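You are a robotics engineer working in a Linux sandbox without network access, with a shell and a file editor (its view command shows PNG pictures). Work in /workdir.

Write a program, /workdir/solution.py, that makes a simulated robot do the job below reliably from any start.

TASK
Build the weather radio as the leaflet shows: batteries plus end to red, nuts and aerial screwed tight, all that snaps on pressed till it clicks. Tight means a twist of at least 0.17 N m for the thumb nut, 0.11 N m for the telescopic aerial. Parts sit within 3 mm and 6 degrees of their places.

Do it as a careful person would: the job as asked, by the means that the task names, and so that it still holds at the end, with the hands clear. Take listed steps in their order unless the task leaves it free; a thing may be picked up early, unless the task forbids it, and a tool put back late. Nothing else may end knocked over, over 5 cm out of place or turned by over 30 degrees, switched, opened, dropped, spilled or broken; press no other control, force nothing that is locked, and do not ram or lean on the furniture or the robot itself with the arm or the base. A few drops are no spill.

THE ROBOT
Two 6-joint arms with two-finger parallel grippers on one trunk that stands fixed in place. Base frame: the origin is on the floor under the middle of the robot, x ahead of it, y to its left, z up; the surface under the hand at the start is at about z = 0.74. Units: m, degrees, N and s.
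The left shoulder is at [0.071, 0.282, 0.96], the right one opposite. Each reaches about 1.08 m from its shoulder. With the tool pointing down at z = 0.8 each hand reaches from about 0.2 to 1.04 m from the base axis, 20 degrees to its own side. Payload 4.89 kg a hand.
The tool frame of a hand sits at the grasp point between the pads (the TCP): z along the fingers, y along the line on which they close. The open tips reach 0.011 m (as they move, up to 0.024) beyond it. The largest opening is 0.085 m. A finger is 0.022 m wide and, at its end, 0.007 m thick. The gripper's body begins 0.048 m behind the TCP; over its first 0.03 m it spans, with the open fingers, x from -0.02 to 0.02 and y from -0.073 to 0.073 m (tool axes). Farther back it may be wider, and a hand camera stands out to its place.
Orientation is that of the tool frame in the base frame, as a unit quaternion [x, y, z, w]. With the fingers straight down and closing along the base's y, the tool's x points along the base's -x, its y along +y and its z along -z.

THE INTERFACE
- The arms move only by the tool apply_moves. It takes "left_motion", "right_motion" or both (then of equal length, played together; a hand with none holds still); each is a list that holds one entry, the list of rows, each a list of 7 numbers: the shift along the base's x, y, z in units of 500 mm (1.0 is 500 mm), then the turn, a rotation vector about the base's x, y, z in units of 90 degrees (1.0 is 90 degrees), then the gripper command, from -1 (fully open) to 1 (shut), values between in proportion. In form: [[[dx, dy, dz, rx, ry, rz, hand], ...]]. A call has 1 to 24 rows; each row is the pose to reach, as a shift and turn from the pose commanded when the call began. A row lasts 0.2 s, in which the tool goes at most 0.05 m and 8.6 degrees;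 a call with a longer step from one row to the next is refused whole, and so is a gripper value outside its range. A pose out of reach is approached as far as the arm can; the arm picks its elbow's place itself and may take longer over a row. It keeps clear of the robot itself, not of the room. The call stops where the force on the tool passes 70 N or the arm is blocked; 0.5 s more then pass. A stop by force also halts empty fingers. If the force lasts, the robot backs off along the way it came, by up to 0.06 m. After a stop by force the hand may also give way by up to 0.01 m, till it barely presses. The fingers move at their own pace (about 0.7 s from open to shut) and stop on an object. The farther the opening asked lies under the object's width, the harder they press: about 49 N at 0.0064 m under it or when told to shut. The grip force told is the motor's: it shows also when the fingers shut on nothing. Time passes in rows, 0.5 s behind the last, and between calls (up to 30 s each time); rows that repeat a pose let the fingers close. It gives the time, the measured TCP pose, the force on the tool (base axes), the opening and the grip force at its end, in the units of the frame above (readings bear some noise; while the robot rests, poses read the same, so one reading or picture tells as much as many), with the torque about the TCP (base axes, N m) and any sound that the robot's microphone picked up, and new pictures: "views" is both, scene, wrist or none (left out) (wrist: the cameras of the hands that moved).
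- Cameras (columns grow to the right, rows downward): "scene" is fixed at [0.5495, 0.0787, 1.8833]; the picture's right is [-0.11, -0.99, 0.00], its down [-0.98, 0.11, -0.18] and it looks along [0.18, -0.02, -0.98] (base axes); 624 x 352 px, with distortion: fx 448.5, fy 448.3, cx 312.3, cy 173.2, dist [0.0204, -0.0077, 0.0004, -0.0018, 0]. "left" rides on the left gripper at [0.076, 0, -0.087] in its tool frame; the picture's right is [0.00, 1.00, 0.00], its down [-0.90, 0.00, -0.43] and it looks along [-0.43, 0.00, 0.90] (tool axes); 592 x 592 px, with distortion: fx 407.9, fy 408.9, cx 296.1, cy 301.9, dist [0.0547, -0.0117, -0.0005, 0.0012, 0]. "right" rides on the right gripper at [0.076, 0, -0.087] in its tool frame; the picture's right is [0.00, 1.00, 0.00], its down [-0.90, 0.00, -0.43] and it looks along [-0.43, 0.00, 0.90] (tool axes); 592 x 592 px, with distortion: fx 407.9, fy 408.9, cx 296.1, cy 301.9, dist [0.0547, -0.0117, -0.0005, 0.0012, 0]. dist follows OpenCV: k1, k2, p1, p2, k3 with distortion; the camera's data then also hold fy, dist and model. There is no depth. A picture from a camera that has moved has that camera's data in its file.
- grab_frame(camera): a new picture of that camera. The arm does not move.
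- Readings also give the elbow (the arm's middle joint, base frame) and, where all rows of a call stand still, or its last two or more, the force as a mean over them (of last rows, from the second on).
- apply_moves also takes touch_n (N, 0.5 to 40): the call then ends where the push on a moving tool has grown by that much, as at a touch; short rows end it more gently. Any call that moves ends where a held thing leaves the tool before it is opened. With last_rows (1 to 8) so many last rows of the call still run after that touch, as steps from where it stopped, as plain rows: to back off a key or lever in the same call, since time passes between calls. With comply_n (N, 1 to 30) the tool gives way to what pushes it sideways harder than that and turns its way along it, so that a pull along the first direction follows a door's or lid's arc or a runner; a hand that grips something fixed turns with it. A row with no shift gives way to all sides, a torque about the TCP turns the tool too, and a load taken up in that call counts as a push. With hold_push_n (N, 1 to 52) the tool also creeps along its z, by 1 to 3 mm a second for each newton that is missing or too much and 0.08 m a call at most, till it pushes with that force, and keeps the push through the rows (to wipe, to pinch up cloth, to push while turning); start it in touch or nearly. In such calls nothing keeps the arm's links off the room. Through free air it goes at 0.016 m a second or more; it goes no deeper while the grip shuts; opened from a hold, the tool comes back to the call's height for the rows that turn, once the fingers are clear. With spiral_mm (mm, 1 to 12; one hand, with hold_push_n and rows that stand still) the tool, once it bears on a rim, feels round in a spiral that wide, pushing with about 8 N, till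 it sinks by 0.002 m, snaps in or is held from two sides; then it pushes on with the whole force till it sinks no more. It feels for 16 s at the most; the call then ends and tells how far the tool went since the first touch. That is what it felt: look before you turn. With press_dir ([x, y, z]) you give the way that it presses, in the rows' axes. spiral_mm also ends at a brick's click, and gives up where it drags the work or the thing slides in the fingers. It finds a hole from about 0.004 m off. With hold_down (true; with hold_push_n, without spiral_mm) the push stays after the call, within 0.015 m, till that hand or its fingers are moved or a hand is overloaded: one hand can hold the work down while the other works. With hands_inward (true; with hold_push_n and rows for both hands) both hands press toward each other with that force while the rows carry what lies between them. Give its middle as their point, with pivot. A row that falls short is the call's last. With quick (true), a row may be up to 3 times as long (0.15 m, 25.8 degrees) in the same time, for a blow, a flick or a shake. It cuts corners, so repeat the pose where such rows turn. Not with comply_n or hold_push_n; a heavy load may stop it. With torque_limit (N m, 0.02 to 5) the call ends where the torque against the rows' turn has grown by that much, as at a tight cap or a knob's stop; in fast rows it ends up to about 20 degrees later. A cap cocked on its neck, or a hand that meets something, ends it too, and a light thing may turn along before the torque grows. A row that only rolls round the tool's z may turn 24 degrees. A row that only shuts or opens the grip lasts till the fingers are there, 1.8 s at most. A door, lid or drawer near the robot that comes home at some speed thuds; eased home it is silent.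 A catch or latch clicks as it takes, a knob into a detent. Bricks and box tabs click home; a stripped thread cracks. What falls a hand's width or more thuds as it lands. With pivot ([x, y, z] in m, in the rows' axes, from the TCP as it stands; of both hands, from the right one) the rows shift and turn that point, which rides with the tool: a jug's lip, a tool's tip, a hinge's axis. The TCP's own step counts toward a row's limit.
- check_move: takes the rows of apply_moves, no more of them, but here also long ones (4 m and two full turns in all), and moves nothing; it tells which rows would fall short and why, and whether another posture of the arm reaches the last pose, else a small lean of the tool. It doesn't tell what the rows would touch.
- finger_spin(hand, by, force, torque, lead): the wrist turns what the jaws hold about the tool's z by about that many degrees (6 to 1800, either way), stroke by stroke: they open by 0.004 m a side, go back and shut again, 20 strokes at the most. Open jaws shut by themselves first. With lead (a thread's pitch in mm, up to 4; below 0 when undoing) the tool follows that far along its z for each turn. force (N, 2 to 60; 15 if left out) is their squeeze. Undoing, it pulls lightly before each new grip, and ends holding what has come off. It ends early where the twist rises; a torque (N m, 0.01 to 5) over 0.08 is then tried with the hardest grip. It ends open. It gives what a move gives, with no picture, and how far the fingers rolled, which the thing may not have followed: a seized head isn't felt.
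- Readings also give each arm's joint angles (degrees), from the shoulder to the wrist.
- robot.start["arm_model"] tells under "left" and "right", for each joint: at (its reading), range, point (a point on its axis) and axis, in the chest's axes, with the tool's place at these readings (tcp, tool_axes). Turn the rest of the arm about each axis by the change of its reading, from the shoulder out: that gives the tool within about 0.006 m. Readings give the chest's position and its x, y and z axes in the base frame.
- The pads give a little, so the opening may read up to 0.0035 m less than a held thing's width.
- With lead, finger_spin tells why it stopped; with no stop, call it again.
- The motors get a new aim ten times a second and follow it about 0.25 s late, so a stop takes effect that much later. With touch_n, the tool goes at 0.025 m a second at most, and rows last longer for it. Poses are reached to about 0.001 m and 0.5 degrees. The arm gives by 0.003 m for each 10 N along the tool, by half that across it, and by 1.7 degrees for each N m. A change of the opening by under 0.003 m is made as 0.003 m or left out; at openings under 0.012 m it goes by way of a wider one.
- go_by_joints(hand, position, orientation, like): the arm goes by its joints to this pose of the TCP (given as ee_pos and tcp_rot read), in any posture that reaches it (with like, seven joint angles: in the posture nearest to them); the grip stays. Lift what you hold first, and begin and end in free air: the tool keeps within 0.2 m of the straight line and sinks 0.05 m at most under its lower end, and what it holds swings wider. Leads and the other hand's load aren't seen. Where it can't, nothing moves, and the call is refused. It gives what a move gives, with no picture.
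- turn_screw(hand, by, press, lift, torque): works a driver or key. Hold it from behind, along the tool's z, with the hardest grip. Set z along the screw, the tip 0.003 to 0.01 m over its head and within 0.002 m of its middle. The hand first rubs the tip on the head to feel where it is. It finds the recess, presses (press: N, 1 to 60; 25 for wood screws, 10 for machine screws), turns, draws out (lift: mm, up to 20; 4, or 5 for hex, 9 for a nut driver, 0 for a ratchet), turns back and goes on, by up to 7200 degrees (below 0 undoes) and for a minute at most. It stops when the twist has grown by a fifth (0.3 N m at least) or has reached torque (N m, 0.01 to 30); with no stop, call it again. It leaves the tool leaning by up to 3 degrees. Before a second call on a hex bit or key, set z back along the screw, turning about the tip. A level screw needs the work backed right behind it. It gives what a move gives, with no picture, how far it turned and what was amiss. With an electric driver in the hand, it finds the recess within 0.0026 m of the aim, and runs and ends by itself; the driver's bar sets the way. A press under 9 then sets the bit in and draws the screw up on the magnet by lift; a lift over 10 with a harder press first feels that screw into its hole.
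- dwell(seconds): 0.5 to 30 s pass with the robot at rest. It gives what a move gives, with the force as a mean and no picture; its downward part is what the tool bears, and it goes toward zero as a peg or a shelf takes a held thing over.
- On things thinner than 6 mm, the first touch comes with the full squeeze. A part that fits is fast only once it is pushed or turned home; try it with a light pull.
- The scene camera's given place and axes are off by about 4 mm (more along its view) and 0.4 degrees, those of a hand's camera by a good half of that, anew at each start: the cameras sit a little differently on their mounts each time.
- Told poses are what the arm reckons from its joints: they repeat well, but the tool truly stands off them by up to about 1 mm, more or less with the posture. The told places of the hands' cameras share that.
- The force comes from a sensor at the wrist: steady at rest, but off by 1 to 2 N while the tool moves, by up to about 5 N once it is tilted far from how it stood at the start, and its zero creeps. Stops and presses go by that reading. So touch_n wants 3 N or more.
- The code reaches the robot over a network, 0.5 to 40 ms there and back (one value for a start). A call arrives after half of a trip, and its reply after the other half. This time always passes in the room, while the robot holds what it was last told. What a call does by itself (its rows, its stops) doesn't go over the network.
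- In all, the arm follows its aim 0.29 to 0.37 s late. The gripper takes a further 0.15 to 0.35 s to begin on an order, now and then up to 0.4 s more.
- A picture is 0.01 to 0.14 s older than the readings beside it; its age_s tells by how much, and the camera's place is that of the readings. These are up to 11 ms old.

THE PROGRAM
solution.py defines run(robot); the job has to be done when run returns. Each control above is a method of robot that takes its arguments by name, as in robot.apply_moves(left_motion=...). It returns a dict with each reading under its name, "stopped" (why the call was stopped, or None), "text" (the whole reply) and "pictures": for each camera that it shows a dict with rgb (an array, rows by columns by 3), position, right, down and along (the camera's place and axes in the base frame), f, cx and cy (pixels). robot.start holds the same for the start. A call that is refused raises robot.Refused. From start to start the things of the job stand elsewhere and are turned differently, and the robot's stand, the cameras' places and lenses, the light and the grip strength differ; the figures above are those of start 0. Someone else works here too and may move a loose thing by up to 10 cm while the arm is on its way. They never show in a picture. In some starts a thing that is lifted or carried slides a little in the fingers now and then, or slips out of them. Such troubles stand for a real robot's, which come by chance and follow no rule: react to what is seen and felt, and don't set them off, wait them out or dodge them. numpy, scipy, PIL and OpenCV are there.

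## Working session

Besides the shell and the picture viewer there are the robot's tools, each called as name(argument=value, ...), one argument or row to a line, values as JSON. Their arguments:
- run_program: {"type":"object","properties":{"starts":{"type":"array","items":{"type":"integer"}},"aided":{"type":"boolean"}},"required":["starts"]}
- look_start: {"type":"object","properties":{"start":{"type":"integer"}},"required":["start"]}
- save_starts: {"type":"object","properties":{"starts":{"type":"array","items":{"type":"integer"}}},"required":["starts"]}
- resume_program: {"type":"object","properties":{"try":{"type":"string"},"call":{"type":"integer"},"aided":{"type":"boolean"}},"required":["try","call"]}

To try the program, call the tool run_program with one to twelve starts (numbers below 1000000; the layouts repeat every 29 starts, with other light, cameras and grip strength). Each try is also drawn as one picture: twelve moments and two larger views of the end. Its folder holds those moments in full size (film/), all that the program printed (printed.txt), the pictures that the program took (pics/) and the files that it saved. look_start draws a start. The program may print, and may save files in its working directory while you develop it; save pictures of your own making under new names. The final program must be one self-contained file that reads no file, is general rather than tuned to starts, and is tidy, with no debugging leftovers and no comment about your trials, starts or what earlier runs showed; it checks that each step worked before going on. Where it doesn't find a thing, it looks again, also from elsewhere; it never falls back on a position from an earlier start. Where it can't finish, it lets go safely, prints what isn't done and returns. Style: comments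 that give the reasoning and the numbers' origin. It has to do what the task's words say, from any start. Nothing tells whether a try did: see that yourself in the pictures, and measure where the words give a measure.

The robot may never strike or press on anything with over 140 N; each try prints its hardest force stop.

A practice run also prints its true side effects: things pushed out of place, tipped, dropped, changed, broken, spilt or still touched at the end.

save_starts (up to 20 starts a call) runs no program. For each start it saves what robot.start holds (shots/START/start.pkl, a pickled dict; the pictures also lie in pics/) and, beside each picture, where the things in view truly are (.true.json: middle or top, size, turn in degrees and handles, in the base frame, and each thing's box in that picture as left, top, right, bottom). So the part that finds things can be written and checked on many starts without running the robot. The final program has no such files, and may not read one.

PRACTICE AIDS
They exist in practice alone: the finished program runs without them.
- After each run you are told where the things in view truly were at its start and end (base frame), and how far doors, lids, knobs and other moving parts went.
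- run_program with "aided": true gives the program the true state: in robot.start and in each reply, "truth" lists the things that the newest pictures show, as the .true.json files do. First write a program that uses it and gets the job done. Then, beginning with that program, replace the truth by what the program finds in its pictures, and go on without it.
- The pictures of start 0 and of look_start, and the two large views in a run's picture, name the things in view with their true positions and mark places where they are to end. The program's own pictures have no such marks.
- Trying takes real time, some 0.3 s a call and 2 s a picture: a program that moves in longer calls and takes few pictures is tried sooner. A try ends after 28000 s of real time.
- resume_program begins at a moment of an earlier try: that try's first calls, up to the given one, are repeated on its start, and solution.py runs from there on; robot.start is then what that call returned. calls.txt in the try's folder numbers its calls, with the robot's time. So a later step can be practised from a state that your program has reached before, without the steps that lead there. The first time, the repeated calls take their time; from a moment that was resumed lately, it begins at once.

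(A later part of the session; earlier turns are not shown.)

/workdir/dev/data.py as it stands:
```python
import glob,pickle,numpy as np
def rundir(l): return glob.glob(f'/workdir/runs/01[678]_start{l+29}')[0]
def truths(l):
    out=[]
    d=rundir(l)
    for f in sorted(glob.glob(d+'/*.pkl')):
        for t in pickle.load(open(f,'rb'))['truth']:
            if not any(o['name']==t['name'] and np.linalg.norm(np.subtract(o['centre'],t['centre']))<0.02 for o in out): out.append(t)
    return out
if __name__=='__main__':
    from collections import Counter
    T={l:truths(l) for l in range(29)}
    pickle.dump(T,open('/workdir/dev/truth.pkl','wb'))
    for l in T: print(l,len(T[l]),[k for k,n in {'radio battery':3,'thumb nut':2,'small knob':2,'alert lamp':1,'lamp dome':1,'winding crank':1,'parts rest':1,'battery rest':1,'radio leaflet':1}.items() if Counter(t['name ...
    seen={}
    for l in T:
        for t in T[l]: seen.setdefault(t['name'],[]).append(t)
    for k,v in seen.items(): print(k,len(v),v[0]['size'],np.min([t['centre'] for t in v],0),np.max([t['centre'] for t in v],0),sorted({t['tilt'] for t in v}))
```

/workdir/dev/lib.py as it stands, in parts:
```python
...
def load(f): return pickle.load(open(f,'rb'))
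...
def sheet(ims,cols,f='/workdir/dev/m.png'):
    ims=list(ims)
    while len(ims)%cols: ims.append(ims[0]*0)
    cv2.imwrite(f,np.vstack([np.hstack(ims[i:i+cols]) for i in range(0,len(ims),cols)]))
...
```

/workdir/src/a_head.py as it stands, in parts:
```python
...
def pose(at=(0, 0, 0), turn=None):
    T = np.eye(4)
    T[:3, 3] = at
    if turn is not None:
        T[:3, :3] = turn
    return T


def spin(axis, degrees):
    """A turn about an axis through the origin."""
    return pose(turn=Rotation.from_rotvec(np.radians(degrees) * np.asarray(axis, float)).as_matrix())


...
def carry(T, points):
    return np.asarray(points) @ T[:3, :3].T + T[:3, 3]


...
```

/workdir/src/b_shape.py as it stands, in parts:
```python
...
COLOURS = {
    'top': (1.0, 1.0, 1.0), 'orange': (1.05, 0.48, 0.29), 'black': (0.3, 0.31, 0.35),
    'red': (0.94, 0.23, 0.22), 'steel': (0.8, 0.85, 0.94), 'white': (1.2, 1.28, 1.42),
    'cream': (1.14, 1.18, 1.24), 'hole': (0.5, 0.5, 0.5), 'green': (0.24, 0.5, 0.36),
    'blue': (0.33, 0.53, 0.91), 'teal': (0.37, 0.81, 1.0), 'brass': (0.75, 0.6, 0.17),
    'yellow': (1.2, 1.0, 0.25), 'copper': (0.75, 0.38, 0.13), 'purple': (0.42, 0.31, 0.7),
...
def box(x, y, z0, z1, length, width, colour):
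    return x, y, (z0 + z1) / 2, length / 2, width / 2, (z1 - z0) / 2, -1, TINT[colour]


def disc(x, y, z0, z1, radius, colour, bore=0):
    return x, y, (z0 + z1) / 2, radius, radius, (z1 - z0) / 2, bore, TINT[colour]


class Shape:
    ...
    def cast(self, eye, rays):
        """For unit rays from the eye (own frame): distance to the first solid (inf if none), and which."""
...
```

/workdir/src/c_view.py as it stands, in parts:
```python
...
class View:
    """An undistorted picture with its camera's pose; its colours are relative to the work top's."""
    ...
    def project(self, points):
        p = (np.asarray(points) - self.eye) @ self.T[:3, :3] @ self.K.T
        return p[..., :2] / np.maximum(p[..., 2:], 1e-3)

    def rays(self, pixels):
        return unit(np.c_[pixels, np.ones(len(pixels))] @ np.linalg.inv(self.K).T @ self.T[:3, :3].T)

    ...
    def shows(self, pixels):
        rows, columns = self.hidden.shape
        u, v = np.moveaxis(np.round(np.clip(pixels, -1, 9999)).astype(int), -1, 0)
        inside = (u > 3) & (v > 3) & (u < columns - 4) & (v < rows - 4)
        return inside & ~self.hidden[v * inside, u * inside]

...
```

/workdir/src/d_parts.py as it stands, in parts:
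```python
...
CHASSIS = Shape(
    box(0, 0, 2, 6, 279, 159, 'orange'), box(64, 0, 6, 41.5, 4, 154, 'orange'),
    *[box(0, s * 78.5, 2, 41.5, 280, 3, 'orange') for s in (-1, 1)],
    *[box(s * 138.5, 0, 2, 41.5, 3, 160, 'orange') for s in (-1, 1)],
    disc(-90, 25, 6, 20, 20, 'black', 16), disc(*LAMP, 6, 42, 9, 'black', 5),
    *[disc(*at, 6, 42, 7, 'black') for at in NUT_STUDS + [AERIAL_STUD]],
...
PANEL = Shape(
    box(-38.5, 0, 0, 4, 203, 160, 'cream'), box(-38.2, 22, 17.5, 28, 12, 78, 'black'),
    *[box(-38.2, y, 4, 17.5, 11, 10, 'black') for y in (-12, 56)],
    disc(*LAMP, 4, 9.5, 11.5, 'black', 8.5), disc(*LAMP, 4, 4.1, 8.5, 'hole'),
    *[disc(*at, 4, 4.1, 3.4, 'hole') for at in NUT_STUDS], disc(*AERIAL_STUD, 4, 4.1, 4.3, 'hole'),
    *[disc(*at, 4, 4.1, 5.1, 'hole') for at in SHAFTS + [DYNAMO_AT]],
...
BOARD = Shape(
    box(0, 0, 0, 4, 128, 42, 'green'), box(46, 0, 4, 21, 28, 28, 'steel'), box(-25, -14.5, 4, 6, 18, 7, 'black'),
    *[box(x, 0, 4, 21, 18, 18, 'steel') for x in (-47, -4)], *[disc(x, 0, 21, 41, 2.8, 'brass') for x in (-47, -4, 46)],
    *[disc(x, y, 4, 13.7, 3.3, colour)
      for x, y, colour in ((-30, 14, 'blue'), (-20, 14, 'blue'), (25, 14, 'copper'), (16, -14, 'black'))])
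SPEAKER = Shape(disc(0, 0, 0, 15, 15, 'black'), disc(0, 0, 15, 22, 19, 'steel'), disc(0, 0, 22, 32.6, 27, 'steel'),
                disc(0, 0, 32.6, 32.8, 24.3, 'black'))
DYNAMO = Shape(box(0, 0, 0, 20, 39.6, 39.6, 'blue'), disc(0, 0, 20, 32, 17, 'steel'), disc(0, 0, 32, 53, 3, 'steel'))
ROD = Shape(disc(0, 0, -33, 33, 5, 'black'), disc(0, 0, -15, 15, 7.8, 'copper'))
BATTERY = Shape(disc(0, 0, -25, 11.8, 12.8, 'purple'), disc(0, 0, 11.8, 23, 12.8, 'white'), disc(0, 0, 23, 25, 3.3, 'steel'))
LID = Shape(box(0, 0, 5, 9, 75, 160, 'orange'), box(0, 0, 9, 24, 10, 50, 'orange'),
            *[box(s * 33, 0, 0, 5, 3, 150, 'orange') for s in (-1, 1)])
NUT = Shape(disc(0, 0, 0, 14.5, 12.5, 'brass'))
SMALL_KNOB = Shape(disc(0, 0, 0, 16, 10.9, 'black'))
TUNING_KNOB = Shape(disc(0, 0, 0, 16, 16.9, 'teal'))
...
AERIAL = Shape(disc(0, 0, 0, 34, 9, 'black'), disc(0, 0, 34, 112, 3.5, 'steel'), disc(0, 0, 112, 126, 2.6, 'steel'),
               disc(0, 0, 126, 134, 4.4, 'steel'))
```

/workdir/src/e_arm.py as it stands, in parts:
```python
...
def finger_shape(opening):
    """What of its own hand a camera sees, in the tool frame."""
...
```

View /workdir/dev/m.png

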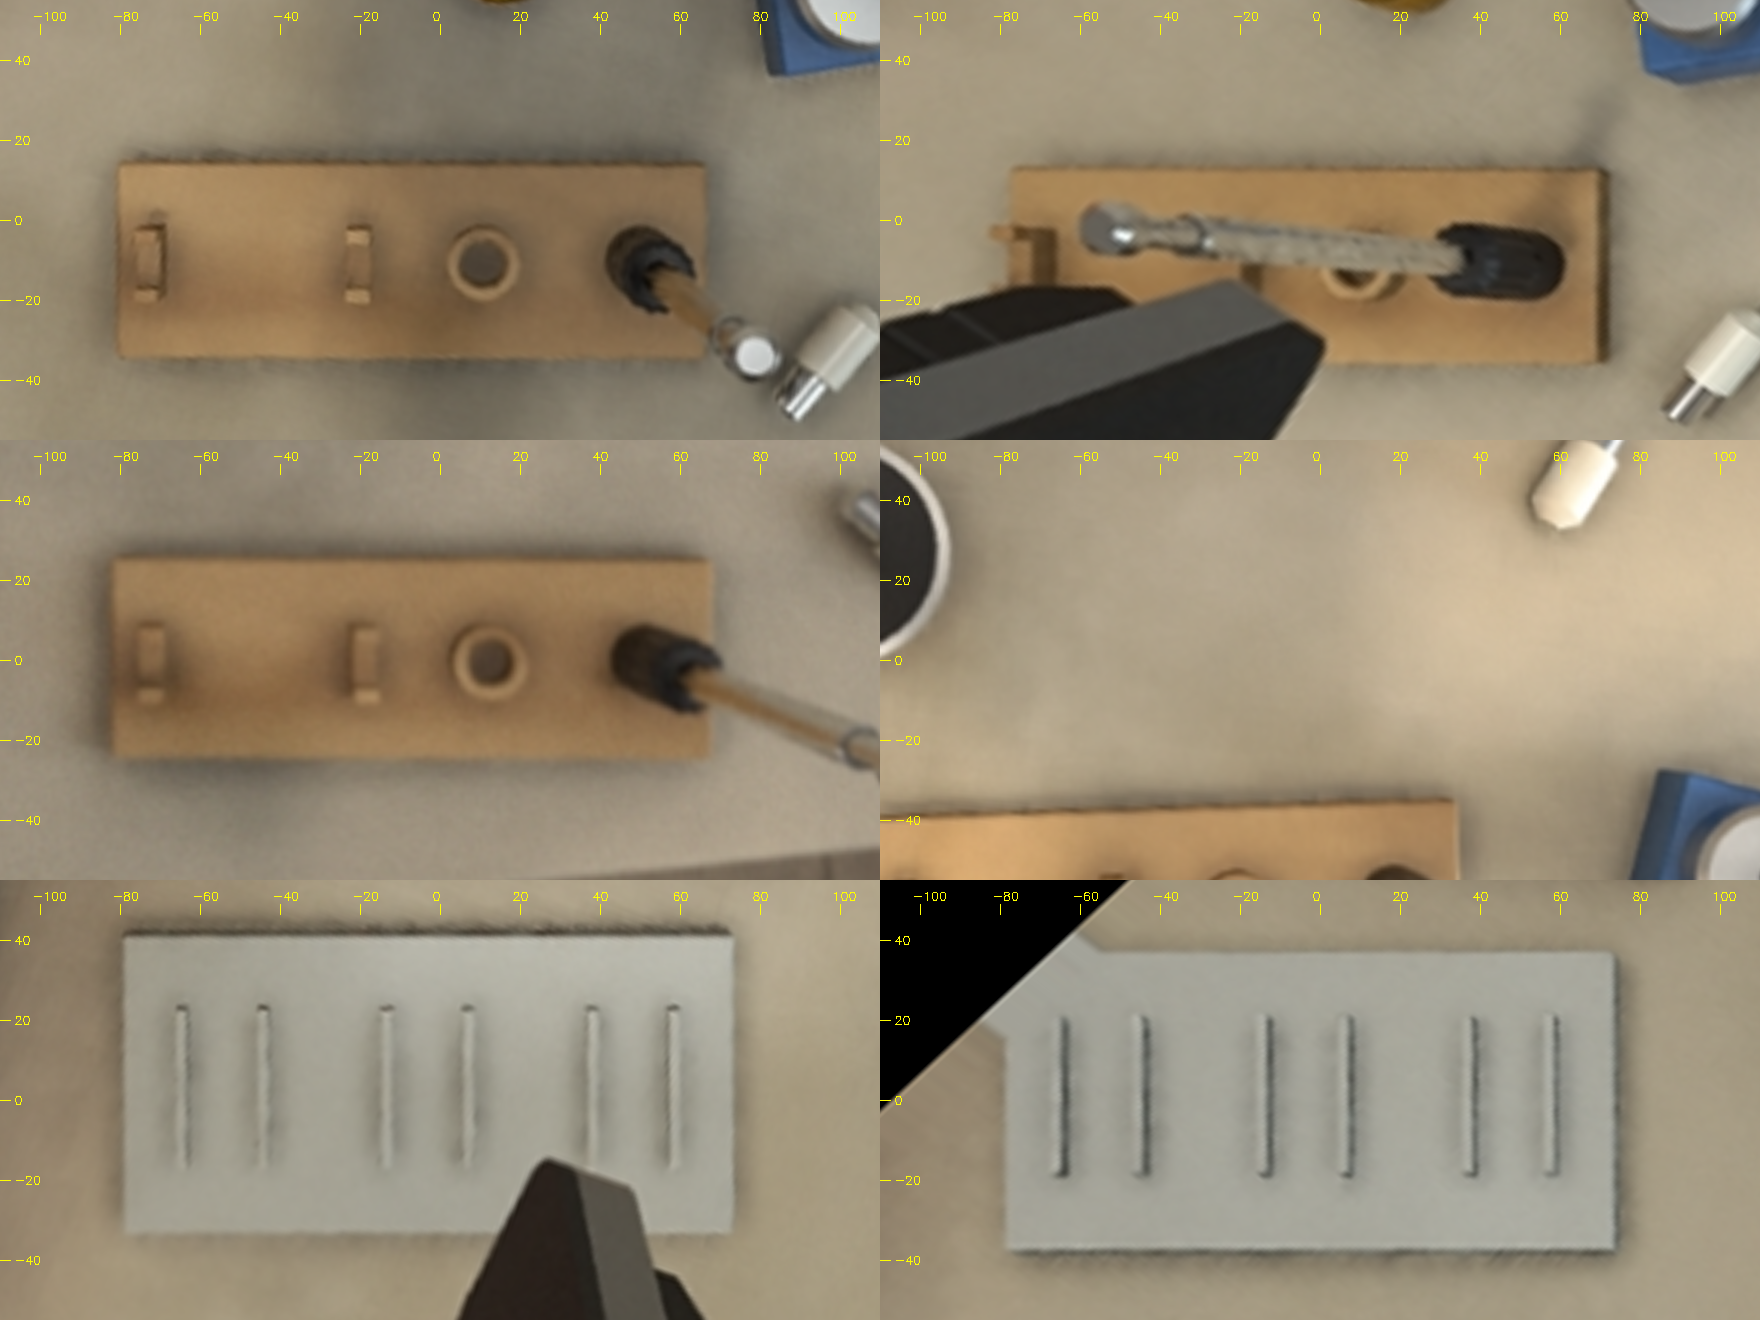

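```bash
cd /workdir && cat >> src/d_parts.py <<'E'

STAND = Shape(box(0, 0, 0, 8, 150, 50, 'wood'), disc(19, 0, 8, 20, 9, 'wood', 5.5),
              *[box(x, 0, 8, 24, 6, 20, 'wood') for x in (-65, -13)], spacing=2)
TRAY = Shape(box(0, 0, 0, 4, 152, 75, 'grey'),
             *[box(s * x, 0, 4, 8, 3, 40, 'grey') for x in (10, 41.5, 61.5) for s in (-1, 1)], spacing=2)
E
cat > dev/s3.py <<'E'
from lib import *
from data import *
import collections
TR=load('truth.pkl')
def finger_mask(v,T,opening):
    sh=Shape(*finger_shape(opening),spacing=50); m=np.zeros(v.hidden.shape,np.uint8)
    for c,h in zip(sh.centre,sh.half):
        px=v.project(carry(T,c+(h+0.0015)*np.array(list(itertools.product((-1,1),repeat=3)))))
        cv2.fillConvexPoly(m,cv2.convexHull(np.int32(np.clip(px,-3000,3000))),1)
    return m>0
C=np.float32([[1/3,1/3,1/3],[1,-1,0],[.5,.5,-1]])
def tones(rgb): return np.log(np.float32(rgb)+8)@C.T
def bare(v):
    c=tones(cv2.GaussianBlur(v.rgb,(0,0),1.2))
    g=np.sqrt(sum((cv2.Sobel(c,cv2.CV_32F,a,b)**2).sum(2) for a,b in((0,1),(1,0))))/8
    sm=cv2.morphologyEx(np.uint8((g<0.015)&~v.hidden),cv2.MORPH_OPEN,np.ones((5,5),np.uint8))
    n,lab,st,_=cv2.connectedComponentsWithStats(sm,connectivity=4)
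    v.patches=lab; return lab==1+st[1:,4].argmax()
def local(v,m):
    c=tones(cv2.GaussianBlur(v.rgb,(0,0),.7)); top=np.median(c[m],0)
    w=np.float32(m)[::4,::4]; a=cv2.GaussianBlur((c[::4,::4]-top)*w[...,None],(0,0),7); b=cv2.GaussianBlur(w,(0,0),7)
    return c-top-cv2.resize(a/(b[...,None]+.01),c.shape[1::-1])
SH={'radio chassis':CHASSIS,'loudspeaker':SPEAKER,'dynamo':DYNAMO,'tuner board':BOARD,'radio panel':PANEL,'ferrite rod':ROD,'radio battery':BATTERY,'battery lid':LID,'thumb nut':NUT,'telescopic aerial':AERIAL,'small knob':SMALL_KNOB,'tuning knob':TUNING_KNOB}
def tpose(t):
    sh=SH[t['name']]; R=spin(Z,t['yaw'])
    if sh in(ROD,BATTERY): return pose(t['centre'])@R@spin(Y,90)
    return pose((*t['centre'][:2],t['foot_top_z'][0]))@R@pose(-sh.middle*(1,1,0))
if __name__=='__main__':
  S=collections.defaultdict(list); ims=[]
  for l in range(29):
    for side in('left','right'):
      for k in range(4):
        p=load(f'{rundir(l)}/{side}_s{k}.pkl'); v=View(p); v.hidden|=finger_mask(v,p['T'],p['opening']); m=bare(v); c=local(v,m)
        if l in(0,1,13,5,8,20): ims.append(cv2.resize(np.uint8(np.where(m[...,None],v.rgb*(.6,1,.6),v.rgb))[...,::-1],None,fx=.4,fy=.4,interpolation=cv2.INTER_AREA))
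        for t in TR[l]:
            if t['name'] not in SH: continue
            sh=SH[t['name']];T=tpose(t); px=np.round(v.project(carry(T,sh.low+np.random.rand(150,3)*(sh.high-sh.low)))); px=px[v.shows(px)]
            if not len(px): continue
            ts=[cast([(sh,T)],v.eye,v.rays(px+o))[2] for o in((2,2),(-2,2),(2,-2),(-2,-2))]; ok=(np.ptp(ts,axis=0)==0)
            for q,tt in zip(px[ok].astype(int),ts[0][ok]): S[t['name'] if tt else '',list(COLOURS)[tt]].append(c[q[1],q[0]])
  for k,v in sorted(S.items(),key=lambda k:k[0][1]):
    if len(v)>100: print(k,len(v),*[np.round(np.percentile(np.array(v)[:,j],[10,50,90]),2) for j in range(3)])
  sheet(ims,8)
E
cd dev && time python s3.py
```

```text
('radio chassis', 'black') 1804 [-1.8  -1.06 -0.67] [-0.06 -0.01  0.47] [-0.17 -0.1   0.3 ]
('loudspeaker', 'black') 6451 [-1.19 -1.01 -0.79] [-0.09 -0.05 -0.02] [-0.2  -0.15 -0.1 ]
('radio panel', 'black') 244 [-1.13 -0.88 -0.66] [-0.07 -0.05 -0.02] [-0.19 -0.15 -0.08]
('small knob', 'black') 19117 [-1.28 -0.87 -0.6 ] [-0.08 -0.04  0.01] [-0.19 -0.14 -0.02]
('ferrite rod', 'black') 1953 [-1.15 -0.85 -0.62] [-0.07 -0.03  0.06] [-0.2  -0.13  0.03]
('telescopic aerial', 'black') 1300 [-1.4  -1.09 -0.72] [-0.07  0.02  0.14] [-0.18 -0.03  0.22]
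('dynamo', 'blue') 1409 [-0.87 -0.52 -0.33] [-0.45 -0.32 -0.17] [-0.73 -0.58 -0.36]
('thumb nut', 'brass') 20137 [-0.88 -0.55 -0.02] [0.05 0.2  0.26] [0.44 0.97 1.12]
('ferrite rod', 'copper') 3720 [-1.08 -0.72 -0.2 ] [0.31 0.55 0.65] [0.5  0.96 1.22]
('radio panel', 'cream') 6960 [0.04 0.19 0.24] [-0.04 -0.03 -0.02] [-0.08 -0.06 -0.04]
('tuner board', 'green') 2342 [-1.16 -0.86 -0.58] [-0.63 -0.42 -0.22] [-0.1  -0.05 -0.01]
('radio chassis', 'orange') 8324 [-1.44 -0.65 -0.34] [0.47 0.62 0.85] [0.32 0.62 1.07]
('battery lid', 'orange') 7356 [-0.59 -0.47 -0.34] [0.58 0.66 0.71] [0.54 0.73 0.88]
('radio battery', 'purple') 20282 [-0.68 -0.27  0.21] [-0.02  0.11  0.29] [-0.6  -0.37 -0.14]
('loudspeaker', 'steel') 777 [-0.54 -0.27  0.  ] [-0.06 -0.02  0.01] [-0.14 -0.06  0.02]
('tuner board', 'steel') 2135 [-1.01 -0.06  0.31] [-0.36 -0.06 -0.02] [-0.17 -0.11  0.  ]
('dynamo', 'steel') 5717 [-0.45  0.01  0.32] [-0.1  -0.05 -0.01] [-0.23 -0.13 -0.08]
('telescopic aerial', 'steel') 960 [-0.5  -0.22  0.01] [-0.03  0.02  0.15] [-0.1   0.04  0.29]
('tuning knob', 'teal') 11688 [-0.82 -0.38 -0.23] [-0.76 -0.6  -0.43] [-0.55 -0.45 -0.31]
('', 'top') 8067 [-0.51 -0.12  0.01] [-0.02 -0.    0.11] [-0.04 -0.    0.2 ]
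('radio battery', 'white') 4953 [-0.27  0.18  0.38] [-0.07 -0.02  0.11] [-0.17 -0.09  0.02]
real	0m11.784s
user	0m11.594s
sys	0m1.240s
```

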